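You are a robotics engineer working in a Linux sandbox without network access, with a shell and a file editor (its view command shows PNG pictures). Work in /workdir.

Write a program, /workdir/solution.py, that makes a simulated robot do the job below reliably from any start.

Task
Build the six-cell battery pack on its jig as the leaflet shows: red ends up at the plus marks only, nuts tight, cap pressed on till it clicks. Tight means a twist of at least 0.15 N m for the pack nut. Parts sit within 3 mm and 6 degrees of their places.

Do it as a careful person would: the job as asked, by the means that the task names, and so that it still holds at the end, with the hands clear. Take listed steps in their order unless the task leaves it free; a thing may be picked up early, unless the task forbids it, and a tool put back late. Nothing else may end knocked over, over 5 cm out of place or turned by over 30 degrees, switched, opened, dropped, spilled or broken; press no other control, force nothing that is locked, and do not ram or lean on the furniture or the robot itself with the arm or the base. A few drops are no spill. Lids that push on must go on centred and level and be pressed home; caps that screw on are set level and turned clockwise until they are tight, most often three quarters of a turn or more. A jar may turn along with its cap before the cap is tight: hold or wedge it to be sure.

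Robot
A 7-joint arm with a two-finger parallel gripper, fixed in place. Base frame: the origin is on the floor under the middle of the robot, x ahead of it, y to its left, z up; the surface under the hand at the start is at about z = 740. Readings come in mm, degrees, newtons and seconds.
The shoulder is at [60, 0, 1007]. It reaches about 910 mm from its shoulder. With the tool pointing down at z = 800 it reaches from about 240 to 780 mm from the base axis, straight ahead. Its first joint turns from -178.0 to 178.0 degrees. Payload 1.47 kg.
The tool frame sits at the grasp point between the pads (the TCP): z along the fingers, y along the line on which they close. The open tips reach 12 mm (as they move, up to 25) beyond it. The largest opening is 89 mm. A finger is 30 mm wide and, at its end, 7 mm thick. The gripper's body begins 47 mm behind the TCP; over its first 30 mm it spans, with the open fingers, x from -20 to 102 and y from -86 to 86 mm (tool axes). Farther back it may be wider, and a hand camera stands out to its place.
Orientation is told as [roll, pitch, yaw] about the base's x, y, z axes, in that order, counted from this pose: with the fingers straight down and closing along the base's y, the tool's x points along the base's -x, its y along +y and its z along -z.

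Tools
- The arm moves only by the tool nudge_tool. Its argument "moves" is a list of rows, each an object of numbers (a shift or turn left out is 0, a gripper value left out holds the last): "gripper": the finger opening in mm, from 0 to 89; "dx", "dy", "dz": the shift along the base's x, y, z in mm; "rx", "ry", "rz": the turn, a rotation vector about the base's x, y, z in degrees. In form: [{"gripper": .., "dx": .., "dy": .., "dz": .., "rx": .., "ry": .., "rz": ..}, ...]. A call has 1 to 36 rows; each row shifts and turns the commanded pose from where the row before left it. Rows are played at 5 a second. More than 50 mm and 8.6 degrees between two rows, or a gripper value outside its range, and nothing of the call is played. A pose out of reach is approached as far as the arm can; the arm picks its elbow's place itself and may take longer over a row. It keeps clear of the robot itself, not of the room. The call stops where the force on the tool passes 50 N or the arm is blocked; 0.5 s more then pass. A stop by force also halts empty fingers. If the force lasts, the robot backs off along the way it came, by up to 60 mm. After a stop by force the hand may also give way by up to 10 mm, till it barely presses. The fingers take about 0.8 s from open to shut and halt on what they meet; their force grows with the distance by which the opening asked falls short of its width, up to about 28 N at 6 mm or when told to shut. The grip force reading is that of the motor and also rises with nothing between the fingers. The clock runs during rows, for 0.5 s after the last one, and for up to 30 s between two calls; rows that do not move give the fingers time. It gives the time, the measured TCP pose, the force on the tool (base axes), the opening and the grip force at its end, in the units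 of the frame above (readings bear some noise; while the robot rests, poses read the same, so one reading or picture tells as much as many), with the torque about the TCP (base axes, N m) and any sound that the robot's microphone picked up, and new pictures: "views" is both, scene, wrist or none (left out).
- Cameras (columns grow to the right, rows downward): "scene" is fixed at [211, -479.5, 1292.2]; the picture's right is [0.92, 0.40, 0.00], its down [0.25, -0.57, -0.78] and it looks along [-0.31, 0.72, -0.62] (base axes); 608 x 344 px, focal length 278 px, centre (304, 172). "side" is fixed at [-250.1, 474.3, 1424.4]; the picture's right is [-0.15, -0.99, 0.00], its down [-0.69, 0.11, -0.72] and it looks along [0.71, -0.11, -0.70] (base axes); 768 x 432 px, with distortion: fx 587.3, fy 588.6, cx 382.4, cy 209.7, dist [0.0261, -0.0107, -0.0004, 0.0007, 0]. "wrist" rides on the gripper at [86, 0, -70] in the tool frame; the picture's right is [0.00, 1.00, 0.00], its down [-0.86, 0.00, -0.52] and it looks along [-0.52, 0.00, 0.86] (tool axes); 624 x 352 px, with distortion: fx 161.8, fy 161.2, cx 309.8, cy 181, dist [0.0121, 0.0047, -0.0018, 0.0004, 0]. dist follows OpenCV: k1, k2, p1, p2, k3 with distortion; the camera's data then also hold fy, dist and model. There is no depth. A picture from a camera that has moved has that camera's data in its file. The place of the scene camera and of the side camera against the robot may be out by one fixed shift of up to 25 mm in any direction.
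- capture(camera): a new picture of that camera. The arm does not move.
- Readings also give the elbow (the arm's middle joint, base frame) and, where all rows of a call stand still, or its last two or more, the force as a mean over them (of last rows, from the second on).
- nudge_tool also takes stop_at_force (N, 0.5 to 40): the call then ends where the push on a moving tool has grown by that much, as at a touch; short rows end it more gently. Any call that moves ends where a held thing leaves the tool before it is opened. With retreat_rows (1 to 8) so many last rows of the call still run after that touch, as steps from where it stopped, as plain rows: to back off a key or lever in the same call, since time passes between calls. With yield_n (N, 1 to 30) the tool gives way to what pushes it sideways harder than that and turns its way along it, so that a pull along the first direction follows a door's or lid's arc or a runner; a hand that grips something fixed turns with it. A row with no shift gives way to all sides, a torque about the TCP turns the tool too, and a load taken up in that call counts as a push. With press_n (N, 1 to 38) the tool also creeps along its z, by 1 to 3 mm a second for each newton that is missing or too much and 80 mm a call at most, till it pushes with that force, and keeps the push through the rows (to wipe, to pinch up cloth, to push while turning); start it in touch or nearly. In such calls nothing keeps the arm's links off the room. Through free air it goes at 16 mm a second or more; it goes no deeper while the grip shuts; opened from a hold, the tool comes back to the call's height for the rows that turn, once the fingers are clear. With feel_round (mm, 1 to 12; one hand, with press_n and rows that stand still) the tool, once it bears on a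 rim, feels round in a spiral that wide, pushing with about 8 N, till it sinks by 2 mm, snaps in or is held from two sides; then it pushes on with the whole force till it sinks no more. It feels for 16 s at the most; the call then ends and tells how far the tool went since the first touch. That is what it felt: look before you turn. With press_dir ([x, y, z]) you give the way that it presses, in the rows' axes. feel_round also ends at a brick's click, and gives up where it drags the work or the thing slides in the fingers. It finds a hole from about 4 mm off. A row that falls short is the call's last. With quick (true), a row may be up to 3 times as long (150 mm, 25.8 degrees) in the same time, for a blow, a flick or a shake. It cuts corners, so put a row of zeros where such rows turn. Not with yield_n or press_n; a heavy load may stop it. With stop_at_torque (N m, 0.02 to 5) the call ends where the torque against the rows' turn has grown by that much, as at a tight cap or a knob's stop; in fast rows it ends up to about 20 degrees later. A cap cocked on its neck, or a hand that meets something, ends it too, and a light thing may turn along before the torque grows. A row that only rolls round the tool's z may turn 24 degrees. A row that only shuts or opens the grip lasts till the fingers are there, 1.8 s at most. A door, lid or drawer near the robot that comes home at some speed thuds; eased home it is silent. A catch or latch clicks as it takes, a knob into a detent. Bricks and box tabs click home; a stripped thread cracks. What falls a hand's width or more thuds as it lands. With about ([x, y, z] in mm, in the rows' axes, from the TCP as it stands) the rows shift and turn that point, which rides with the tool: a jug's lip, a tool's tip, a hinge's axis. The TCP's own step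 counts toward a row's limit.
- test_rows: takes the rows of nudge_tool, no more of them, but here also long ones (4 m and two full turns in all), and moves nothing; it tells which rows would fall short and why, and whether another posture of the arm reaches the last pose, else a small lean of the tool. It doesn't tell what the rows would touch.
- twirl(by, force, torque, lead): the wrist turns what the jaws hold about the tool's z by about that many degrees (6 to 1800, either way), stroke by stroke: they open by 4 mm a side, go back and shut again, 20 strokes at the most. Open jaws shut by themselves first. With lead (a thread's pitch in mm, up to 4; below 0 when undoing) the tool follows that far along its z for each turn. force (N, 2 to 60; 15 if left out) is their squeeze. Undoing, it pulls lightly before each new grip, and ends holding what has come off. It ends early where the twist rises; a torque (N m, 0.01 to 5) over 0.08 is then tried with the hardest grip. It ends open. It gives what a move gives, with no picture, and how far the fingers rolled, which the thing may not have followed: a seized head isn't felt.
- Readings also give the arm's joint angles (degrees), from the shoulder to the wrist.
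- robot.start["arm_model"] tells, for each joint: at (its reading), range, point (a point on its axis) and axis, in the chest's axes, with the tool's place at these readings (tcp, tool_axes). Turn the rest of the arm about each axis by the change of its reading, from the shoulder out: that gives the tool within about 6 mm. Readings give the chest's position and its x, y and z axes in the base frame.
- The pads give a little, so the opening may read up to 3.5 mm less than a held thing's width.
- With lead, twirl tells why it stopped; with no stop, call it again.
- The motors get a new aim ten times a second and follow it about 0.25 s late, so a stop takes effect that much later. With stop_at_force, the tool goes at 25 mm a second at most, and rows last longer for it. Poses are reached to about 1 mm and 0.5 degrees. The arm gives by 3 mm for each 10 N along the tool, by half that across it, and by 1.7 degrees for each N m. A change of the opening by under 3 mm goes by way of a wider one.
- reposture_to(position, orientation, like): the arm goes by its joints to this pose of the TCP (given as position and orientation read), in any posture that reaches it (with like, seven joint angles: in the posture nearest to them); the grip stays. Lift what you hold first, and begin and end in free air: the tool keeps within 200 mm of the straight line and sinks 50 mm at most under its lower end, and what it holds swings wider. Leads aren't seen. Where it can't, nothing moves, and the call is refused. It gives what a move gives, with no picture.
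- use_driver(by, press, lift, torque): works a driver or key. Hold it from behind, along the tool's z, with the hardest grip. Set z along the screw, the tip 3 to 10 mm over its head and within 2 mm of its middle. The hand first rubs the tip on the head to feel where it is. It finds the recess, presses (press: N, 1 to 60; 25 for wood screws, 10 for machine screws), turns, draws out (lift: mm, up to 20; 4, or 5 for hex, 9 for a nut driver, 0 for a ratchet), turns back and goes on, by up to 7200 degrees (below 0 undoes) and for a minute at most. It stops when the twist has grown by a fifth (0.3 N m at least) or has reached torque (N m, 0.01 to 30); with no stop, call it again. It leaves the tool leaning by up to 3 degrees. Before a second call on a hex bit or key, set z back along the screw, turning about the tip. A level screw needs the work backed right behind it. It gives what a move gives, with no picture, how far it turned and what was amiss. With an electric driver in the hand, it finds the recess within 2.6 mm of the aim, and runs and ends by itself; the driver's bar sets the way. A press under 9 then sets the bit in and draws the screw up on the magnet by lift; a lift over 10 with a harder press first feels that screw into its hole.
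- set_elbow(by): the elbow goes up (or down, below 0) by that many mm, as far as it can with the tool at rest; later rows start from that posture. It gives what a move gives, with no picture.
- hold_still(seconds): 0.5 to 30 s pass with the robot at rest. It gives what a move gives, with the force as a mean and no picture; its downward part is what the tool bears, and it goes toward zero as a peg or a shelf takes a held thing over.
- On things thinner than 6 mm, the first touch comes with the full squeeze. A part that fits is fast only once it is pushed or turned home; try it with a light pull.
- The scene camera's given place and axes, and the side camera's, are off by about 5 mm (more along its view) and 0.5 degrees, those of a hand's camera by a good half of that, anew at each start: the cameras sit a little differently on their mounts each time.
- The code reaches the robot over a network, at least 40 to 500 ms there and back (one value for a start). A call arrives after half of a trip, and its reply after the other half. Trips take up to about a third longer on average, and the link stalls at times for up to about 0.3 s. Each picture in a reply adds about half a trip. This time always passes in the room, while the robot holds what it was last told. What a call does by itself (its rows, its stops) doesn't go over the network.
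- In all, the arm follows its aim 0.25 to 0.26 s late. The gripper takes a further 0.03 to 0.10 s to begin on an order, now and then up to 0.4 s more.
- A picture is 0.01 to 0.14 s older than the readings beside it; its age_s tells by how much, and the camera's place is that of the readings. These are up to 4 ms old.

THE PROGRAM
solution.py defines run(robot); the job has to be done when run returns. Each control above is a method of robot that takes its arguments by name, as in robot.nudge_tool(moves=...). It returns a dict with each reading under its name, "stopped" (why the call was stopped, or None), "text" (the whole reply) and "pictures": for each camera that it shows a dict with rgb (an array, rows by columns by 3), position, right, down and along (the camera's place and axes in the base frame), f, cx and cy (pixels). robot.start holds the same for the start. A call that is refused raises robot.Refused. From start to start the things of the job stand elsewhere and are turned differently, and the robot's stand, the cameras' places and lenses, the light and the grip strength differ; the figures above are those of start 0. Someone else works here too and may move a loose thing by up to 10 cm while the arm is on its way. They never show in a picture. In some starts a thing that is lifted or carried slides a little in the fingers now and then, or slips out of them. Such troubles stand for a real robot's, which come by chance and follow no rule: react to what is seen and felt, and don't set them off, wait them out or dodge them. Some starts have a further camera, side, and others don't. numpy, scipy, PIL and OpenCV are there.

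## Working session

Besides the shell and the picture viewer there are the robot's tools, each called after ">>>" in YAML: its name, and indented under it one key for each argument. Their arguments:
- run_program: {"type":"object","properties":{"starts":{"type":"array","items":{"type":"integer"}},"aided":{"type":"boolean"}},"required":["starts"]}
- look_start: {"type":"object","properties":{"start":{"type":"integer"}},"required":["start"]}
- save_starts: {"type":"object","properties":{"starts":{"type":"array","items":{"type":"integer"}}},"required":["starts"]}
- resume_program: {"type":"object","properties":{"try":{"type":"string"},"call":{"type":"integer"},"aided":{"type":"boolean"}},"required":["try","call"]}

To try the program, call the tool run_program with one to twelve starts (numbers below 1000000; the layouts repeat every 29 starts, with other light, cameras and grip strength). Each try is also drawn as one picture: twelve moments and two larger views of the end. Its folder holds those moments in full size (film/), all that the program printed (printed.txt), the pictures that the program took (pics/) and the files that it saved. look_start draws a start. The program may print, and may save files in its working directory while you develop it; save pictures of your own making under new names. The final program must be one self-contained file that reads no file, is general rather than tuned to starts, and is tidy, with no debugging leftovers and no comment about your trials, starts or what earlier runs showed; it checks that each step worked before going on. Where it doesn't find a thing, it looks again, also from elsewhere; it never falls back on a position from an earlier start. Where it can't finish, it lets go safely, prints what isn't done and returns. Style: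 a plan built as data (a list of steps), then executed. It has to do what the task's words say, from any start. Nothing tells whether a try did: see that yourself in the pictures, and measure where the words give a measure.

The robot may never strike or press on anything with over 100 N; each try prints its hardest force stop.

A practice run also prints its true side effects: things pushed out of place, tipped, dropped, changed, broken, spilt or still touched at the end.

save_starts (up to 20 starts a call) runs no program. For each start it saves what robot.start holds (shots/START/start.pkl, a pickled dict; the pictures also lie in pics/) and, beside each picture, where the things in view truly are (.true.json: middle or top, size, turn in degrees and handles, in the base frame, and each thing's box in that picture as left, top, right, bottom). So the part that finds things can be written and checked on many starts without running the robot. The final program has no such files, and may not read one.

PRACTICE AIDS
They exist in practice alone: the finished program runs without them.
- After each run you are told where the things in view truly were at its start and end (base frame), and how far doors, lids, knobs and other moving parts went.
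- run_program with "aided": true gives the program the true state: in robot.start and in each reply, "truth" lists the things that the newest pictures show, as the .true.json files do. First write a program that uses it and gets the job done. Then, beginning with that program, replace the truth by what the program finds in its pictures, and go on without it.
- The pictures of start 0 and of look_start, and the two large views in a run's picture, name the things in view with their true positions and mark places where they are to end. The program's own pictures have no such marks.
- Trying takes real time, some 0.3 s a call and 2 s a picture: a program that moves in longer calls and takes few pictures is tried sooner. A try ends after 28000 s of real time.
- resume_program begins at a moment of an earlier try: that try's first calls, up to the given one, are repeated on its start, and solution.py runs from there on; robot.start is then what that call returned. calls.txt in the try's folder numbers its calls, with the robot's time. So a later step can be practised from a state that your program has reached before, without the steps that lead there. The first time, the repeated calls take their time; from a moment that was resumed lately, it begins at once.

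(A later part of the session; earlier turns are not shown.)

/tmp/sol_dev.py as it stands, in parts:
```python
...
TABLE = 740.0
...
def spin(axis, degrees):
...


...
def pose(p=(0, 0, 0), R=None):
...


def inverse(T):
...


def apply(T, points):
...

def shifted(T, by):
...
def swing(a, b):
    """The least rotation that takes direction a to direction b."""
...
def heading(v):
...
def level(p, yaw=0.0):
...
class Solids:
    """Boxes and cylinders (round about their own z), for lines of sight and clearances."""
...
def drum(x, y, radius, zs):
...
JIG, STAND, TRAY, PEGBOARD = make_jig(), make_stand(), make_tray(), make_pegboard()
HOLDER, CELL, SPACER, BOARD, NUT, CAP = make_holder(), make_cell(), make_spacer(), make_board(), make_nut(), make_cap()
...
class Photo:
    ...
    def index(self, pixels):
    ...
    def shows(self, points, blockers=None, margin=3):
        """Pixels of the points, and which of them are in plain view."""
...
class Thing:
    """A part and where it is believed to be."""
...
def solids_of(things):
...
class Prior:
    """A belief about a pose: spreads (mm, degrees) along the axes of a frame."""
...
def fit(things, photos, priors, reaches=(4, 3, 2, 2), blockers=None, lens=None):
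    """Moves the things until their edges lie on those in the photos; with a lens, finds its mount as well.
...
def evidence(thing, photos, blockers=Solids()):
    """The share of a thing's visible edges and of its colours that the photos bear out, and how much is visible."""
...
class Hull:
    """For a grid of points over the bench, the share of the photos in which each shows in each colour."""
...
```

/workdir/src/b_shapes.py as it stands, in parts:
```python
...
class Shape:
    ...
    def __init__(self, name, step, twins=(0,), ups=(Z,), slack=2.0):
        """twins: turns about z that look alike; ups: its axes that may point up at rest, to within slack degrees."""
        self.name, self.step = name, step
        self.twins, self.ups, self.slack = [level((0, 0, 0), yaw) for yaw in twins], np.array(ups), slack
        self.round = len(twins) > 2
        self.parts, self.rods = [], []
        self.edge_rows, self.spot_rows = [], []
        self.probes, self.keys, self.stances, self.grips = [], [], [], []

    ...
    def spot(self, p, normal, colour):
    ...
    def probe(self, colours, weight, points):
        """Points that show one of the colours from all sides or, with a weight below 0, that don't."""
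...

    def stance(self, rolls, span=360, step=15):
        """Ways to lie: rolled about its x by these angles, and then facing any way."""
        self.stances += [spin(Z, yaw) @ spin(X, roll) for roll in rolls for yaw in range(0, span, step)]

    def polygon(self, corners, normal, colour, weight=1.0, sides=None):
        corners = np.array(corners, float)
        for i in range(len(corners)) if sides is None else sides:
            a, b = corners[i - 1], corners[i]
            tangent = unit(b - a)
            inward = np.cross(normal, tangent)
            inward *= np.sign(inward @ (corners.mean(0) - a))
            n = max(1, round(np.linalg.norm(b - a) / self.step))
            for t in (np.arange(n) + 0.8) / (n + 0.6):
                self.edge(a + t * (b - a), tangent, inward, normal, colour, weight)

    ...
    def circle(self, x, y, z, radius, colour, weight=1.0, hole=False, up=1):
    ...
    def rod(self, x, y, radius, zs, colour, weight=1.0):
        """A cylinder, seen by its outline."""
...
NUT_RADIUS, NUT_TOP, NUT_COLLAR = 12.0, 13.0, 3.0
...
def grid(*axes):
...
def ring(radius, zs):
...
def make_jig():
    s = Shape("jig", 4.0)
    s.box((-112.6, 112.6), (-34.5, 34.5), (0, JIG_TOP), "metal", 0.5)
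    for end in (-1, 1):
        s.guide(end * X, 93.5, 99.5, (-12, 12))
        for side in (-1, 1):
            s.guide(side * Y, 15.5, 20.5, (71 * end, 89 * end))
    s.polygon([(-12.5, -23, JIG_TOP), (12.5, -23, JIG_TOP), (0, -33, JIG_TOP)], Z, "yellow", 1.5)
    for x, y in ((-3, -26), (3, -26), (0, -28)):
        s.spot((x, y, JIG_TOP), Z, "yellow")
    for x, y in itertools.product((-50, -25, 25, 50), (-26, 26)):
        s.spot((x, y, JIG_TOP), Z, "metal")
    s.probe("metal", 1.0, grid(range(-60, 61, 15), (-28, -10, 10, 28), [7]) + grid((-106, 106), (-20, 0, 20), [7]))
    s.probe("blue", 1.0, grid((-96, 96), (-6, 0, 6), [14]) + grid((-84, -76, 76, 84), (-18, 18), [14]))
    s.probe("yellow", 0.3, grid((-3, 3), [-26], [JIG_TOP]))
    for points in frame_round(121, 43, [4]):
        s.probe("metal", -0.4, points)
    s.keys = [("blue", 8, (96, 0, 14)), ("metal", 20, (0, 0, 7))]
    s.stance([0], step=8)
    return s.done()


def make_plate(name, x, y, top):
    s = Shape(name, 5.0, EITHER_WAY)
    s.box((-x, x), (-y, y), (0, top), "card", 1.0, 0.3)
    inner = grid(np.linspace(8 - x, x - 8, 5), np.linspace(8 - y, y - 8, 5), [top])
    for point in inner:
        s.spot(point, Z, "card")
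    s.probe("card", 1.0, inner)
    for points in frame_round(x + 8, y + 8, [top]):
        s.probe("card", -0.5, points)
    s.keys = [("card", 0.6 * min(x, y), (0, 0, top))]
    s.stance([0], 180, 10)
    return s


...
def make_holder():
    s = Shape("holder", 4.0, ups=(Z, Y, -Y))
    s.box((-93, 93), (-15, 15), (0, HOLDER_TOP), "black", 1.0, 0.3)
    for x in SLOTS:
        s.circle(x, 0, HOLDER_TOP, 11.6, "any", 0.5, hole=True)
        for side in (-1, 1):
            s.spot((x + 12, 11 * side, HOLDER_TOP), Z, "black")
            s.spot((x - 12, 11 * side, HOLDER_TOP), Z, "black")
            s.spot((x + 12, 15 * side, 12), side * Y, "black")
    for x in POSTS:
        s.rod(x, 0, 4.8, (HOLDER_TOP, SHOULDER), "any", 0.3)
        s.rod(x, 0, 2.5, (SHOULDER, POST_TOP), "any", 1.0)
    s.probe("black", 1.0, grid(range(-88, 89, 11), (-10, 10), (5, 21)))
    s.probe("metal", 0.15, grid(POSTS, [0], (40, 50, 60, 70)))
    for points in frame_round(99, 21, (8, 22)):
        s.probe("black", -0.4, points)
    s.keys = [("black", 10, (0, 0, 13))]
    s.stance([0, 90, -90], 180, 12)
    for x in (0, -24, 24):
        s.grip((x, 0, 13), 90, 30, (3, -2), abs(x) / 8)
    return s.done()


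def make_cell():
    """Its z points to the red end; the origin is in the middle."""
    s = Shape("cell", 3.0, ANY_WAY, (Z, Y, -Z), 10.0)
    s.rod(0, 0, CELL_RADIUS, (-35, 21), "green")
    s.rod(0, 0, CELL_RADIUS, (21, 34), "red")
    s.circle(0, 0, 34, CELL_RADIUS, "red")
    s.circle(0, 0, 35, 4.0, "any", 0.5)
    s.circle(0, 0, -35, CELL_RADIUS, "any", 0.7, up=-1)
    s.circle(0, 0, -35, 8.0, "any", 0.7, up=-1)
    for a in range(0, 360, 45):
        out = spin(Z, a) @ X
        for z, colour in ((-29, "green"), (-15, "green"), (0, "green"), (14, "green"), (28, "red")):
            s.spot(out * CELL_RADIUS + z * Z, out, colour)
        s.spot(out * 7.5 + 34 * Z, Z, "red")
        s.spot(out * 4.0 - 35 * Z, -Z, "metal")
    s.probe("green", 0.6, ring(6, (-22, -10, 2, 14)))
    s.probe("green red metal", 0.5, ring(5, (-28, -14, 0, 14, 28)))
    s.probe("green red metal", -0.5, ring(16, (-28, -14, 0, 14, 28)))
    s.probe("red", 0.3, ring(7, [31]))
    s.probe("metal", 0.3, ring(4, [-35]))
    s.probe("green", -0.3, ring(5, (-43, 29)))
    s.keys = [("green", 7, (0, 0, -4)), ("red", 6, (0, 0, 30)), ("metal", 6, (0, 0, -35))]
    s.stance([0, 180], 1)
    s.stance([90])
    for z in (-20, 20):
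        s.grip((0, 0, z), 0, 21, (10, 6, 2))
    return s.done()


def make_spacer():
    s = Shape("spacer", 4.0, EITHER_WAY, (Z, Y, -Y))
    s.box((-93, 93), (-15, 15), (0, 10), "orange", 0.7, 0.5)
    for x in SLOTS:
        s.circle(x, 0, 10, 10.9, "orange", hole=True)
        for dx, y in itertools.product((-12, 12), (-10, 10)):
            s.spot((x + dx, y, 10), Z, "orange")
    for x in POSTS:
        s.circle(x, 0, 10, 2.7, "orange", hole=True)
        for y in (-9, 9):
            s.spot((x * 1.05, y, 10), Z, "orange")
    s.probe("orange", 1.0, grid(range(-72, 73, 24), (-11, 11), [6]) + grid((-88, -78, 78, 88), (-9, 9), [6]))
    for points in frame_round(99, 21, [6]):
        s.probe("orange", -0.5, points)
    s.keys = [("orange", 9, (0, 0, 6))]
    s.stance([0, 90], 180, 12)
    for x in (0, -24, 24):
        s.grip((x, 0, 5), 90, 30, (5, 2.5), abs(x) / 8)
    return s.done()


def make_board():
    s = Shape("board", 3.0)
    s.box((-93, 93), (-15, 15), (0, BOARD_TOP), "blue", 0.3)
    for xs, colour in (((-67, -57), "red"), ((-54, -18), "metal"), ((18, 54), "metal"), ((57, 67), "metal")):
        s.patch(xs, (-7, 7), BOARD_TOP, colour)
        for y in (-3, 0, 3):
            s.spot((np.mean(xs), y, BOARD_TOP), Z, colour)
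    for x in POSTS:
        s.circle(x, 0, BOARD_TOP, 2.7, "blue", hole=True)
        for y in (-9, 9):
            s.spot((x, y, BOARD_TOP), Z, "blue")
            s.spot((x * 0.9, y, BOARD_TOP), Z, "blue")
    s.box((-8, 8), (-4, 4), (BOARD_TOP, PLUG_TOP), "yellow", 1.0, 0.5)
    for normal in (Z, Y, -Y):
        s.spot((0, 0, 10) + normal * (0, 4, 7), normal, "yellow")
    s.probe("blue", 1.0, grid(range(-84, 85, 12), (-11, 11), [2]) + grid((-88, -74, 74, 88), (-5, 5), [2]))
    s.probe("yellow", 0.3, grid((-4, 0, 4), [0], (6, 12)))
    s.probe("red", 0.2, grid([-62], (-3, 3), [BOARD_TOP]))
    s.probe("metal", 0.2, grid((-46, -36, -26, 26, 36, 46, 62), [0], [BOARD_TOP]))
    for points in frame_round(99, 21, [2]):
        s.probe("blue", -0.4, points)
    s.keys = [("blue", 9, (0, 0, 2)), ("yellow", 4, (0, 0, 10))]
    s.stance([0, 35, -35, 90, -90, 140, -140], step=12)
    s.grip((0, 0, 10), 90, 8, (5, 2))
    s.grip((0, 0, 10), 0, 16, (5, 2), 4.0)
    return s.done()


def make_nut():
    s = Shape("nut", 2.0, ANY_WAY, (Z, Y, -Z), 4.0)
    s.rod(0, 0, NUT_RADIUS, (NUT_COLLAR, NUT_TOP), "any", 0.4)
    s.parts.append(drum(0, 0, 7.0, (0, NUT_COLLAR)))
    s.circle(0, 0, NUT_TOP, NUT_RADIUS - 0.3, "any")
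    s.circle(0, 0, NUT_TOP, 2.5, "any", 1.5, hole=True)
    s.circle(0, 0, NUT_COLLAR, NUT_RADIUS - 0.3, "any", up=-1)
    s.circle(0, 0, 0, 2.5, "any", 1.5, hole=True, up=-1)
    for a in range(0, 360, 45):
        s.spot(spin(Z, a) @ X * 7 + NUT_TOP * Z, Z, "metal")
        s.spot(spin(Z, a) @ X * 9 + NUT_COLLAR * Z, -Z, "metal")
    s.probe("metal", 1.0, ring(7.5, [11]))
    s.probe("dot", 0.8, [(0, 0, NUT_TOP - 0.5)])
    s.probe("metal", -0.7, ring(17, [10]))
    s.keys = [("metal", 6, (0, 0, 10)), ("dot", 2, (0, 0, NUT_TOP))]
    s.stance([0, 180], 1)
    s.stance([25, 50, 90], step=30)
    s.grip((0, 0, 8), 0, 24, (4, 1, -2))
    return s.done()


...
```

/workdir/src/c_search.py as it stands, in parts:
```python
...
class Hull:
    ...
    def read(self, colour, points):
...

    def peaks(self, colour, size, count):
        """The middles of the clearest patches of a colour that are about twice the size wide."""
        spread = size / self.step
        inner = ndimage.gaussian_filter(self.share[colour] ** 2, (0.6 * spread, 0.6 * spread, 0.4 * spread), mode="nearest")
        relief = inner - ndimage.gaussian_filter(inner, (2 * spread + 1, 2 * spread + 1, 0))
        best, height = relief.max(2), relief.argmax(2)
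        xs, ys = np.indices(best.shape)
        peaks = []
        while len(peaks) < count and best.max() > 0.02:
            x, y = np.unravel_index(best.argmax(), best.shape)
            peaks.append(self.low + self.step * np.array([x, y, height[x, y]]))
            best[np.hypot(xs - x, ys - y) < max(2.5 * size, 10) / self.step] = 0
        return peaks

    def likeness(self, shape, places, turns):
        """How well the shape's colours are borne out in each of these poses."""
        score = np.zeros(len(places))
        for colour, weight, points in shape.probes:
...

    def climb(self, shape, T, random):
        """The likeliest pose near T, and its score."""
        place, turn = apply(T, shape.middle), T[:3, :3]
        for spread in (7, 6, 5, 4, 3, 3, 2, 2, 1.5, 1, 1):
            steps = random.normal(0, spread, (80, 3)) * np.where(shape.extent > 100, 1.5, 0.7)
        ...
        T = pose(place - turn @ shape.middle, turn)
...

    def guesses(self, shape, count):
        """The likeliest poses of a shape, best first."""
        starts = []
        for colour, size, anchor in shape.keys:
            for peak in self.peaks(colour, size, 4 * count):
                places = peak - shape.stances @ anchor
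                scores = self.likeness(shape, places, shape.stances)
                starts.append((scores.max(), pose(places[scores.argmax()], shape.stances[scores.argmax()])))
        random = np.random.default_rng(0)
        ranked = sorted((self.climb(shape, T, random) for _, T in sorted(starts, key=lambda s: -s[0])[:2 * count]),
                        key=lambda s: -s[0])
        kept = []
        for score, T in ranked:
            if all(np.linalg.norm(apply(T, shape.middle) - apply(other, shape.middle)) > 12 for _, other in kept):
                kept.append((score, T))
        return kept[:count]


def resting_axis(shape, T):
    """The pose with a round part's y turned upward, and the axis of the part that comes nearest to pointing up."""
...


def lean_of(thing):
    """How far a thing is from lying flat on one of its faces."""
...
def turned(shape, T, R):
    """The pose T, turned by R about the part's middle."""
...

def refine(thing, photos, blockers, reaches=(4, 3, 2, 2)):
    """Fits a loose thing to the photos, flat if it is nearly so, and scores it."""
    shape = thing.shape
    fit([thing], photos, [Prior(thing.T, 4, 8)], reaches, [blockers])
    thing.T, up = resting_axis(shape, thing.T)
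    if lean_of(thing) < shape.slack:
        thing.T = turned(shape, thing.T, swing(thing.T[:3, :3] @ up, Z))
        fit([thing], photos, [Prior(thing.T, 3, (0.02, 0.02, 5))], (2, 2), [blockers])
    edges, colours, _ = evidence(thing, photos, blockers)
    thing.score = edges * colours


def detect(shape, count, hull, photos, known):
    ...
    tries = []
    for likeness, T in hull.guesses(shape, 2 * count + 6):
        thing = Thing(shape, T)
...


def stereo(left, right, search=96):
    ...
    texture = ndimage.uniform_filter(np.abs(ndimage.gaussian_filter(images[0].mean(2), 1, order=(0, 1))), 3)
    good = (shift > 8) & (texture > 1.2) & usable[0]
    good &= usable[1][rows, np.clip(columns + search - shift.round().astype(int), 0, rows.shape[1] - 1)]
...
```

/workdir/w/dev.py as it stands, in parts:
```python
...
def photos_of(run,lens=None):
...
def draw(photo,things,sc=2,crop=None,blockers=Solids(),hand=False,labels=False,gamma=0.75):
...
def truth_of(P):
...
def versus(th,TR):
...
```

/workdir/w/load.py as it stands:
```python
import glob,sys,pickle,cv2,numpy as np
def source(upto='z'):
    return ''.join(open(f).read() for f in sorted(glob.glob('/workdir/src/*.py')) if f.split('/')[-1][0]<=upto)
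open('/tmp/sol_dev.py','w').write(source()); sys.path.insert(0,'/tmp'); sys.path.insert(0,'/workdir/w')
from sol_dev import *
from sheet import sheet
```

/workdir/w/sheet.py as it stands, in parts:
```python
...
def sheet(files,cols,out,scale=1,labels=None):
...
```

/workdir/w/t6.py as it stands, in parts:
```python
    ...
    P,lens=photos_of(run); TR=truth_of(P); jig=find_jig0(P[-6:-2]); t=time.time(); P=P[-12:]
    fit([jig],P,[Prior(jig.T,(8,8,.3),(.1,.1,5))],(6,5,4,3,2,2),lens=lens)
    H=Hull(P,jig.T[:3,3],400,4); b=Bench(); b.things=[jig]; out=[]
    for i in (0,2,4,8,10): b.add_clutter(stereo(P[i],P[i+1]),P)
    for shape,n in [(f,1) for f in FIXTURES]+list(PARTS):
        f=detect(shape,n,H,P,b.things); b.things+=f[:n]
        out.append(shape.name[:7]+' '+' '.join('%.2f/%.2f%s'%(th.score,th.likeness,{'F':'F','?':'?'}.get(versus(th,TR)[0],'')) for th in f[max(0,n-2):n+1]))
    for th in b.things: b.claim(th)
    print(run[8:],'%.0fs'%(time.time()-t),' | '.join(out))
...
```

View /workdir/w/a.png

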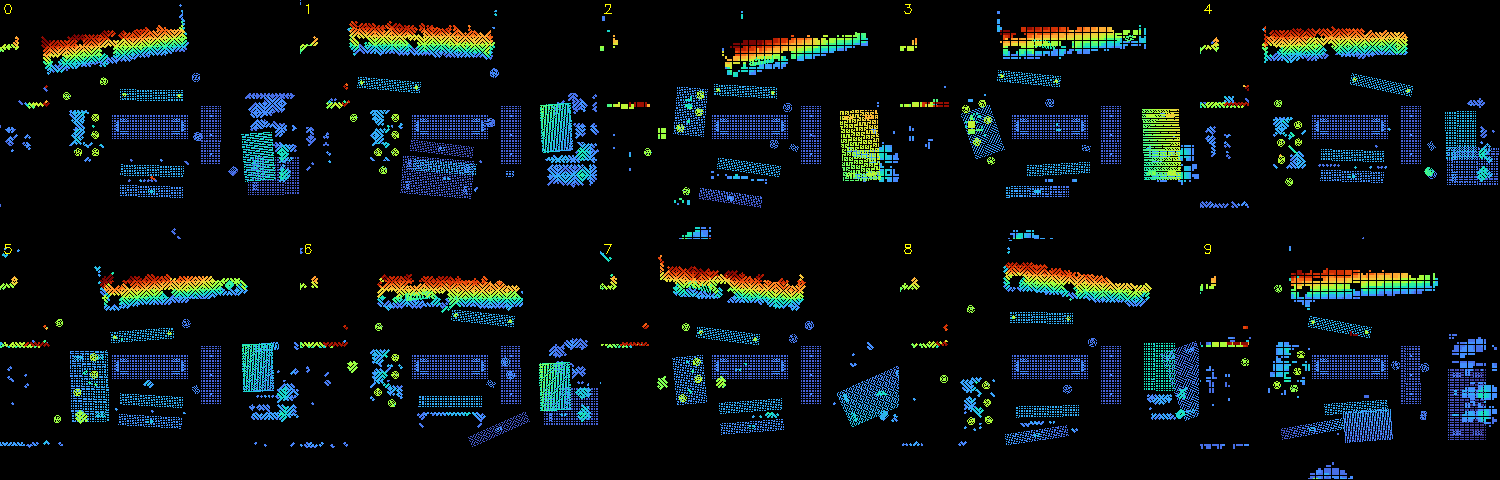

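```bash
cd /workdir && python3 - <<'E'
import re
p='src/c_search.py'; s=open(p).read()
a=s.index('    def peaks('); b=s.index('    def likeness(')
s=s[:a]+'''    def sweep(self, shape, start):
        """The likeness of the shape in one stance, for each place on the grid."""
        margin = int(shape.radius / self.step) + 6
        padded = {colour: np.pad(self.share[colour], ((margin,) * 2, (margin,) * 2, (0, 0)), "edge").transpose(2, 0, 1).copy()
                  for colour, _, _ in shape.probes}
        for T in start:
            score = np.zeros(self.size[:2], np.float32)
            for colour, weight, points in shape.probes:
                total = np.zeros_like(score)
                for x, y, z in (apply(T, points) / self.step).round().astype(int) + (margin, margin, 0):
                    total += padded[colour][np.clip(z, 0, self.size[2] - 1), x:x + self.size[0], y:y + self.size[1]]
                score += weight / len(points) * total
            yield score

'''+s[b:]
s=s.replace('def sweep(self, shape, start):\n        """The likeness of the shape in one stance, for each place on the grid."""','def sweep(self, shape):\n        """For each stance of the shape, its likeness at each place on the grid."""').replace('for T in start:','for T in shape.stances:')
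s=s.replace('padded[colour][np.clip(z, 0, self.size[2] - 1),','padded[colour][min(max(z, 0), self.size[2] - 1),')
a=s.index('    def guesses('); b=s.index('def resting_axis')
s=s[:a]+'''    def guesses(self, shape, count):
        """The likeliest poses of a shape, best first."""
        best, stance = np.full(self.size[:2], -np.inf), np.zeros(self.size[:2], int)
        for i, score in enumerate(self.sweep(shape)):
            stance[score > best] = i
            best = np.maximum(best, score)
        xs, ys = np.indices(best.shape)
        random = np.random.default_rng(0)
        for _ in range(count):
            x, y = np.unravel_index(best.argmax(), best.shape)
            yield self.climb(shape, shifted(shape.stances[stance[x, y]], self.low + (self.step * x, self.step * y, 0)), random)
            best[np.hypot(xs - x, ys - y) * self.step < 10 + 0.2 * shape.radius] = -np.inf


'''+s[b:]
s=s.replace("for spread in (7, 6, 5, 4, 3, 3, 2, 2, 1.5, 1, 1):","for spread in (4, 3, 3, 2, 2, 1.5, 1, 1):")
s=s.replace('''    fit([thing], photos, [Prior(thing.T, 4, 8)], reaches, [blockers])
    thing.T, up = resting_axis(shape, thing.T)
    if lean_of(thing) < shape.slack:
        thing.T = turned(shape, thing.T, swing(thing.T[:3, :3] @ up, Z))
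        fit([thing], photos, [Prior(thing.T, 3, (0.02, 0.02, 5))], (2, 2), [blockers])
''','''    if shape.grips:
        fit([thing], photos, [Prior(thing.T, 4, 8)], reaches, [blockers])
        thing.T, up = resting_axis(shape, thing.T)
        if lean_of(thing) < shape.slack:
            thing.T = turned(shape, thing.T, swing(thing.T[:3, :3] @ up, Z))
            fit([thing], photos, [Prior(thing.T, 3, (0.02, 0.02, 5))], (2, 2), [blockers])
    else:
        thing.T = level(np.r_[thing.T[:2, 3], TABLE], heading(thing.T[:3, 0]))
        fit([thing], photos, [Prior(thing.T, (6, 6, 0.1), (0.02, 0.02, 5))], reaches, [blockers])
''')
s=s.replace('''    good = (shift > 8) & (texture > 1.2) & usable[0]''','''    good = (shift > 8) & ((texture > 1.2) | (images[0].max(2) < 75)) & usable[0]''')
open(p,'w').write(s)
p='src/b_shapes.py'; s=open(p).read()
s=re.sub(r'    s\.keys = .*\n','',s)
s=s.replace('self.probes, self.keys, self.stances, self.grips = [], [], [], []','self.probes, self.stances, self.grips = [], [], []')
a=s.index('    def stance('); b=s.index('    def polygon(')
s=s[:a]+'''    def stance(self, rolls, span=360, step=15, heights=(0, 7)):
        """Ways to lie: rolled about its x by these angles, facing any way, on something of these heights."""
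        solids = Solids(self.parts)
        for roll, yaw, height in grid(rolls, range(0, span, step), heights):
            T = pose(R=spin(Z, yaw) @ spin(X, roll))
            skin = apply(T, solids.skin(8.0))
            self.stances.append(shifted(T, (*-(skin.min(0) + skin.max(0))[:2] / 2, height - skin[:, 2].min())))

'''+s[b:]
s=s.replace('s.stance([0], step=8)','s.stance([0], 360, 6, [0])').replace('s.stance([0], 180, 10)','s.stance([0], 180, 6, [0])')
s=s.replace('s.stance([0, 90, -90], 180, 12)','s.stance([0, 90, -90], 180, 6, [2])').replace('s.stance([0, 90], 180, 12)','s.stance([0, 90], 180, 6, (2, 14))')
s=s.replace('s.stance([0, 35, -35, 90, -90, 140, -140], step=12)','s.stance([0, 35, -35, 140, -140], 360, 8, (2, 12))')
s=s.replace('    s.stance([0, 180], 1)\n    s.stance([90])','    s.stance([0, 180], 1, heights=(0, 5, 12))\n    s.stance([90])')
open(p,'w').write(s)
E
cd w; sed -i 's/for shape,n in \[(f,1) for f in FIXTURES\]+list(PARTS):/for shape,n in list(PARTS[:4])+[(f,1) for f in FIXTURES]+list(PARTS[4:]):/' t6.py; sed -i 's/^    print(run\[8:\].*/    print(run[8:],"%.0fs"%(time.time()-t)," | ".join(out[3:]),"F" in "".join(o.split()[1] for o in out[:3]))/' t6.py; python3 t6.py
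```

```text
017_start0 16s cell 0.49/0.89 0.39/0.76 0.16/0.58F | cell st 0.59/0.65 0.22/0.70F | parts t 0.45/0.72 0.28/0.55F | nut tra 0.66/0.97 0.53/0.69F | cap 0.53/0.79 0.49/0.64F | nut 0.89/1.71 0.81/1.69 0.43/1.06F False
017_start1 17s cell 0.52/0.87 0.35/0.79 0.14/0.67F | cell st 0.67/0.64 0.22/0.60F | parts t 0.71/0.85 0.09/0.54F | nut tra 0.80/0.96 0.56/0.67F | cap 0.72/0.76 0.51/0.62F | nut 0.85/1.69 0.86/1.48 0.50/1.18F False
017_start10 16s cell 0.47/0.84 0.54/0.62 0.13/0.55F | cell st 0.70/0.69 0.25/0.52F | parts t 0.50/0.84 0.21/0.54F | nut tra 0.57/0.96 0.38/0.61F | cap 0.70/0.71 0.41/0.65F | nut 0.92/1.69 0.84/1.63 0.34/1.11F False
017_start11 16s cell 0.54/0.61 0.49/0.60 0.10/0.68F | cell st 0.62/0.61 0.19/0.48F | parts t 0.42/0.72 0.12/0.40F | nut tra 0.48/0.96 0.39/0.62F | cap 0.58/0.74 0.37/0.57F | nut 0.88/1.69 0.38/0.92F 0.41/0.50F False
017_start12 18s cell 0.53/0.91? 0.58/0.72? 0.11/0.66? | cell st 0.66/0.67? 0.19/0.66? | parts t 0.44/0.60? 0.09/0.53? | nut tra 0.77/0.98? 0.52/0.67? | cap 0.60/0.75? 0.45/0.62? | nut 0.84/1.62? 0.43/1.18? 0.36/1.18? False
017_start14 18s cell 0.55/0.94 0.48/0.85 0.11/0.63F | cell st 0.81/0.71 0.21/0.54F | parts t 0.14/0.63F 0.14/0.50F | nut tra 0.64/0.97 0.33/0.68F | cap 0.63/0.71 0.43/0.55F | nut 0.78/1.64 0.48/1.11F 0.34/0.87F False
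017_start3 14s cell 0.54/0.85 0.60/0.60 0.19/0.72F | cell st 0.86/0.71 0.22/0.53F | parts t 0.70/0.86 0.13/0.57F | nut tra 0.65/0.76 0.39/0.60F | cap 0.71/0.75 0.49/0.66F | nut 0.84/1.67 0.81/1.67 0.34/1.16F False
017_start7 15s cell 0.44/0.81 0.48/0.49 0.21/0.74F | cell st 0.40/0.67 0.19/0.43F | parts t 0.31/0.47F 0.19/0.79 | nut tra 0.41/0.95 0.16/0.61F | cap 0.50/0.63F 0.44/0.53F | nut 0.74/1.56 0.66/1.23 0.25/1.08F False
017_start8 11s cell 0.42/0.83 0.38/0.75 0.11/0.68F | cell st 0.54/0.55 0.18/0.62F | parts t 0.25/0.80 0.07/0.45F | nut tra 0.49/0.97 0.30/0.62F | cap 0.40/0.60F 0.36/0.61F | nut 0.82/1.61 0.83/1.33 0.40/1.30F False
017_start9 16s cell 0.51/0.90 0.34/0.75 0.12/0.66F | cell st 0.58/0.65 0.21/0.58F | parts t 0.59/0.83 0.29/0.59F | nut tra 0.72/0.99 0.55/0.65F | cap 0.61/0.75 0.46/0.43F | nut 0.83/1.70 0.83/1.69 0.37/1.25F False
```

View /workdir/w/a.png

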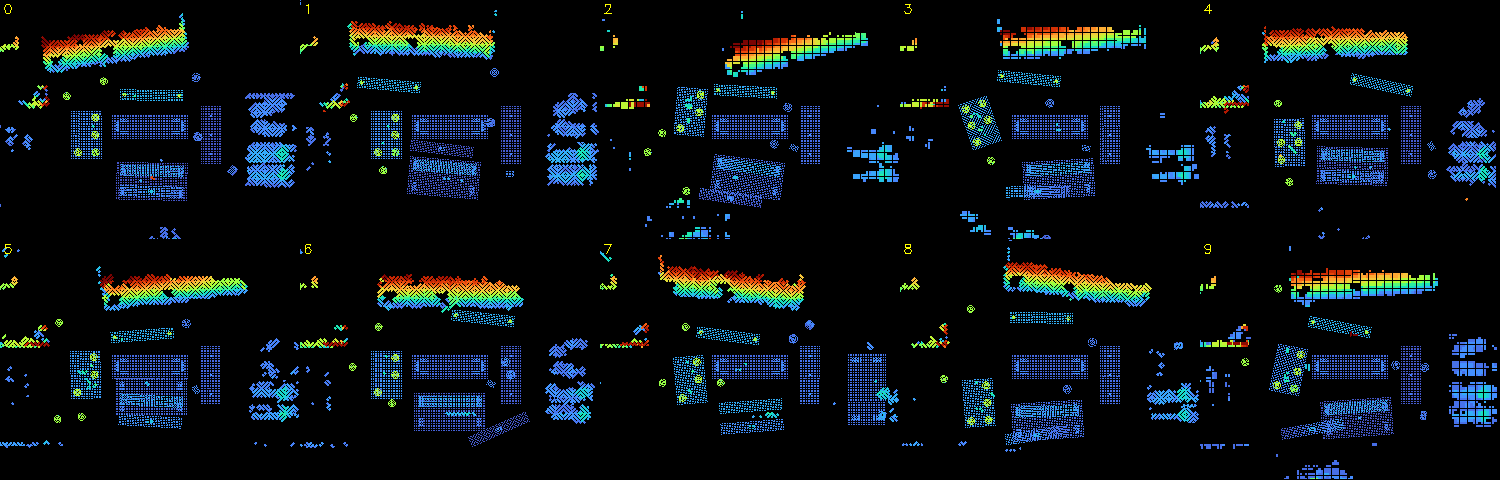

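```bash
cd /workdir/w && cat >> dev.py <<'E'
SH={s.name:s for s in (JIG,STAND,TRAY,PEGBOARD,HOLDER,CELL,SPACER,BOARD,NUT,CAP)}
def zoom(P,point,things=(),half=30,sc=3,n=4,labels=False):
    Q=sorted([p for p in P if p.shows(np.array([point],float),margin=12)[1][0]],key=lambda p:np.linalg.norm(p.eye-point))[:n]
    return [draw(p,things,sc,(point,half),labels=labels) for p in Q]+[np.zeros((2*half*sc,2*half*sc,3),np.uint8)]*(n-len(Q))
E
cat > t7.py <<'E'
from dev import *
ims=[]
for s,name,c in ((7,'cap',(580,81,748)),(8,'cap',(485,195,748)),(11,'nut',(426,-86,754)),(14,'nut',(341,404,752))):
    P,lens=photos_of('../runs/017_start%d'%s); P=P[-12:]; th,lens.mount=pickle.load(open('/tmp/017_start%d.pkl'%s,'rb'))
    c=np.array(c,float); th=[Thing(SH[n],T) for n,T in th]
    f=max([t for t in th if t.shape.name==name],key=lambda t:th.index(t))
    ims+=zoom(P,c,half=25,n=4)+zoom(P,c,half=25,n=2,labels=True)+zoom(P,f.middle,[],half=25,n=2)
    print(s,apply(inverse(th[0].T),c).round(),apply(inverse(th[0].T),f.middle).round())
sheet(ims,8,'a.png')
E
python3 t7.py
```

```text
7 [ 244. -108.   13.] [ 397. -147.   21.]
8 [ 245. -144.   12.] [385.  63.  14.]
11 [27.  0. 18.] [ -11. -338.    4.]
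14 [ -4. -48.  14.] [-514.   16.   12.]
```

View /workdir/w/a.png

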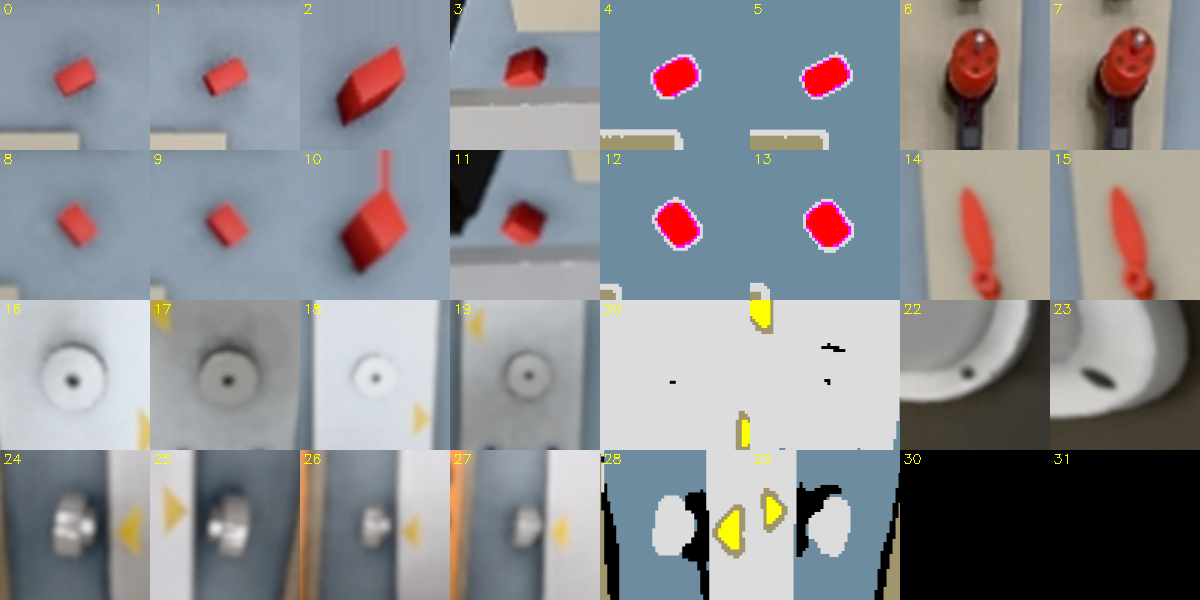

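```bash
cd /workdir && python3 - <<'E'
p='src/b_shapes.py'; s=open(p).read()
s=s.replace('''    s.parts.append(drum(0, 0, 7.0, (0, NUT_COLLAR)))
''','''    s.rod(0, 0, 6.0, (0, NUT_COLLAR), "any", 0.4)
    s.circle(0, 0, 0, 6.0, "any", 0.7, up=-1)
''')
s=s.replace('''        s.spot(spin(Z, a) @ X * 9 + NUT_COLLAR * Z, -Z, "metal")
''','''        s.spot(spin(Z, a) @ X * 9 + NUT_COLLAR * Z, -Z, "metal")
        s.spot(spin(Z, a) @ X * NUT_RADIUS + 9 * Z, spin(Z, a) @ X, "metal")
''')
s=s.replace('''s.probe("metal", -0.7, ring(17, [10]))''','''s.probe("metal", -0.5, ring(17, [10]))
    s.probe("bench card", 0.15, ring(17, [10]))''')
open(p,'w').write(s)
p='src/c_search.py'; s=open(p).read()
s=s.replace("hull.guesses(shape, 2 * count + 6)","hull.guesses(shape, 4 + round(count * (1 + 150 / shape.radius)))")
s=s.replace('''        thing.T = level(np.r_[thing.T[:2, 3], TABLE], heading(thing.T[:3, 0]))
        fit([thing], photos, [Prior(thing.T, (6, 6, 0.1), (0.02, 0.02, 5))], reaches, [blockers])
''','''        fit([thing], photos, [on_bench(thing)], reaches, [blockers])
''')
s=s.replace('''def refine(thing''','''def on_bench(thing):
    """Lays a thing flat on the bench, and gives the belief that it stays so."""
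    thing.T = level(np.r_[thing.T[:2, 3], TABLE], heading(thing.T[:3, 0]))
    return Prior(thing.T, (6, 6, 0.02), (0.01, 0.01, 5))


def refine(thing''')
open(p,'w').write(s)
E
cd w; sed -i 's/\[Prior(jig.T,(8,8,.3),(.1,.1,5))\]/[on_bench(jig)]/' t6.py
cat >> t6.py <<'E'
E
sed -i 's/^    for th in b.things: b.claim(th)/    for th in b.things: b.claim(th)\n    out.append(str(lens.mount[:3,3].round(1))+" dz %.1f"%np.median([th.middle[2]-min(TR,key=lambda t:np.linalg.norm(th.middle-t["centre"]))["centre"][2] for th in b.things if th.shape is CELL] if TR else [0]))/' t6.py; python3 t6.py
```

```text
017_start0 20s cell 0.50/0.89 0.33/0.75 0.19/0.55F | cell st 0.78/0.64 0.20/0.69F | parts t 0.50/0.69 | nut tra 0.77/0.96 0.55/0.66F | cap 0.60/0.76 0.44/0.64F | nut 0.77/1.84 0.68/1.83 0.35/1.33 | [0.1 1.5 4.2] dz 1.0 False
017_start1 20s cell 0.52/0.88 0.38/0.79 0.18/0.57F | cell st 0.80/0.65 0.24/0.54F | parts t 0.71/0.88 | nut tra 0.80/0.96 0.48/0.69F | cap 0.72/0.75 0.57/0.66F | nut 0.79/1.63 0.65/1.85 0.35/1.30F | [-1.2  0.7  3.4] dz 0.9 False
017_start10 19s cell 0.56/0.64 0.47/0.84 0.14/0.43F | cell st 0.83/0.70 0.25/0.52F | parts t 0.66/0.83 | nut tra 0.82/0.97 0.35/0.68F | cap 0.73/0.78 0.52/0.66F | nut 0.78/1.85 0.74/1.85 0.40/1.33F | [ 2.8  0.3 -3.6] dz 0.7 False
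017_start11 20s cell 0.54/0.62 0.48/0.63 0.13/0.69F | cell st 0.74/0.62 0.20/0.47F | parts t 0.58/0.74 | nut tra 0.82/0.98 0.46/0.56F | cap 0.61/0.80 0.44/0.63F | nut 0.72/1.87 0.29/1.27F 0.29/1.18F | [ 0.  -2.2 -4.6] dz 1.4 False
017_start12 17s cell 0.60/0.70? 0.52/0.91? 0.17/0.76? | cell st 0.77/0.67? 0.21/0.53? | parts t 0.27/0.91? 0.09/0.55? | nut tra 0.83/0.98? 0.55/0.64? | cap 0.64/0.74? 0.46/0.57? | nut 0.66/1.79? 0.38/1.11? 0.37/1.10? | [-1.5  1.1  3.7] dz 0.0 False
017_start14 19s cell 0.57/0.91 0.49/0.85 0.12/0.64F | cell st 0.81/0.73 0.21/0.52F | parts t 0.23/0.88 | nut tra 0.77/0.97 0.42/0.53F | cap 0.63/0.72 0.43/0.66F | nut 0.64/1.81 0.34/1.12F 0.32/1.08F | [ 3.2  0.8 -1.7] dz 0.5 False
017_start3 20s cell 0.53/0.85 0.62/0.59 0.22/0.76F | cell st 0.86/0.71 0.22/0.55F | parts t 0.71/0.86 | nut tra 0.65/0.76 0.40/0.59F | cap 0.71/0.75 0.48/0.67F | nut 0.78/1.82 0.67/1.81 0.37/0.94F | [0.6 2.5 1. ] dz 0.6 False
017_start7 20s cell 0.51/0.62 0.44/0.79 0.19/0.70F | cell st 0.75/0.68 0.20/0.53F | parts t 0.47/0.63 0.06/0.58F | nut tra 0.79/0.97 0.26/0.65F | cap 0.62/0.63F 0.41/0.58F | nut 0.77/1.80 0.72/1.90 0.40/0.92F | [-2.3  1.2 -7.1] dz 1.1 False
017_start8 20s cell 0.37/0.76 0.36/0.72 0.14/0.51F | cell st 0.73/0.58 0.19/0.55F | parts t 0.57/0.76 0.08/0.57F | nut tra 0.81/0.98 0.25/0.76F | cap 0.42/0.65F 0.48/0.44F | nut 0.77/1.81 0.73/1.60 0.29/1.16F | [ 2.7  3.3 -3.4] dz 0.8 False
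017_start9 20s cell 0.61/0.76 0.49/0.91 0.14/0.48F | cell st 0.80/0.63 0.22/0.57F | parts t 0.63/0.82 0.29/0.57F | nut tra 0.79/0.98 0.55/0.66F | cap 0.66/0.74 0.45/0.57F | nut 0.76/1.81 0.71/1.83 0.32/1.19F | [0.9 2.2 5.5] dz 0.5 False
```

```bash
cd /workdir/w && cat > t7.py <<'E'
from dev import *
ims=[]
for s,name,c in ((7,'cap',(580,81,748)),(8,'cap',(485,195,748)),(11,'nut',(426,-86,754)),(14,'nut',(341,404,752))):
    P,lens=photos_of('../runs/017_start%d'%s); P=P[-12:]; th,lens.mount=pickle.load(open('/tmp/017_start%d.pkl'%s,'rb'))
    c=np.array(c,float); th=[Thing(SH[n],T) for n,T in th]; sh=SH[name]; TR=truth_of(P)
    H=Hull(P,th[0].T[:3,3],400,4); bl=solids_of([t for t in th if t.shape is not sh])
    for k,(l,T) in enumerate(H.guesses(sh,60)):
        if np.linalg.norm(apply(T,sh.middle)-c)<20:
            t=Thing(sh,T); a=versus(t,TR); refine(t,P,bl); print(s,k,'%.2f'%l,a,'->',versus(t,TR),np.round(evidence(t,P,bl),2),H.likeness(sh,t.T[None,:3,3],t.T[None,:3,:3]).round(2))
            ims+=zoom(P,c,[t],half=20,sc=4,n=4)
sheet(ims,8,'a.png')
E
python3 t7.py
```

```text
7 2 0.65 d[-0.5  0.8  3.8] dyaw -3 tilt 27/0 -> d[-1.  -0.3 -0.1] dyaw -1 tilt 13/0 [  0.5    0.7  276.23] [0.58]
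7 21 0.44 d[-1.   7.3  7. ] dyaw 70 tilt 24/0 -> d[-1.3  8.5  5. ] dyaw 69 tilt 11/0 [2.5000e-01 5.2000e-01 2.6406e+02] [0.4]
7 24 0.38 d[ 0.3 -5.6  1.4] dyaw 69 tilt 13/0 -> d[ 0.5 -6.2  0.1] dyaw 92 tilt 18/0 [  0.29   0.7  221.58] [0.28]
8 0 0.67 d[-0.7 -0.6  2.6] dyaw 179 tilt 25/0 -> d[-1.1 -0.5  0.7] dyaw -179 tilt 0/0 [  0.55   0.63 255.57] [0.57]
8 21 0.50 d[-0.2  0.4  3. ] dyaw -126 tilt 14/0 -> d[-0.9  0.  -0.3] dyaw -133 tilt 11/0 [2.5000e-01 6.8000e-01 2.6119e+02] [0.41]
8 39 0.62 d[-0.3  2.1 10.3] dyaw -174 tilt 12/0 -> d[-1.1 -0.4  0.8] dyaw -179 tilt 0/0 [  0.55   0.6  256.48] [0.57]
11 7 1.24 d[-5.9  1.5  6.2] dyaw 133 tilt 72/0 -> d[-5.4  1.5  3.8] dyaw 135 tilt 72/0 [  0.24   0.98 180.26] [1.21]
14 16 0.86 d[4.9 7.1 5.6] dyaw -18 tilt 99/90 -> d[1.8 6.8 7. ] dyaw -22 tilt 108/90 [  0.37   0.74 316.76] [0.61]
14 39 0.90 d[-1.1  9.7 -4.9] dyaw 66 tilt 13/90 -> d[-1.3  8.1 -4.2] dyaw 143 tilt 11/90 [3.4000e-01 5.5000e-01 3.7718e+02] [0.66]
14 58 1.00 d[-3.6 -3.9  1.6] dyaw 74 tilt 57/90 -> d[-4.6 -4.2 -3.1] dyaw 72 tilt 58/90 [  0.4    0.73 333.89] [0.89]
```

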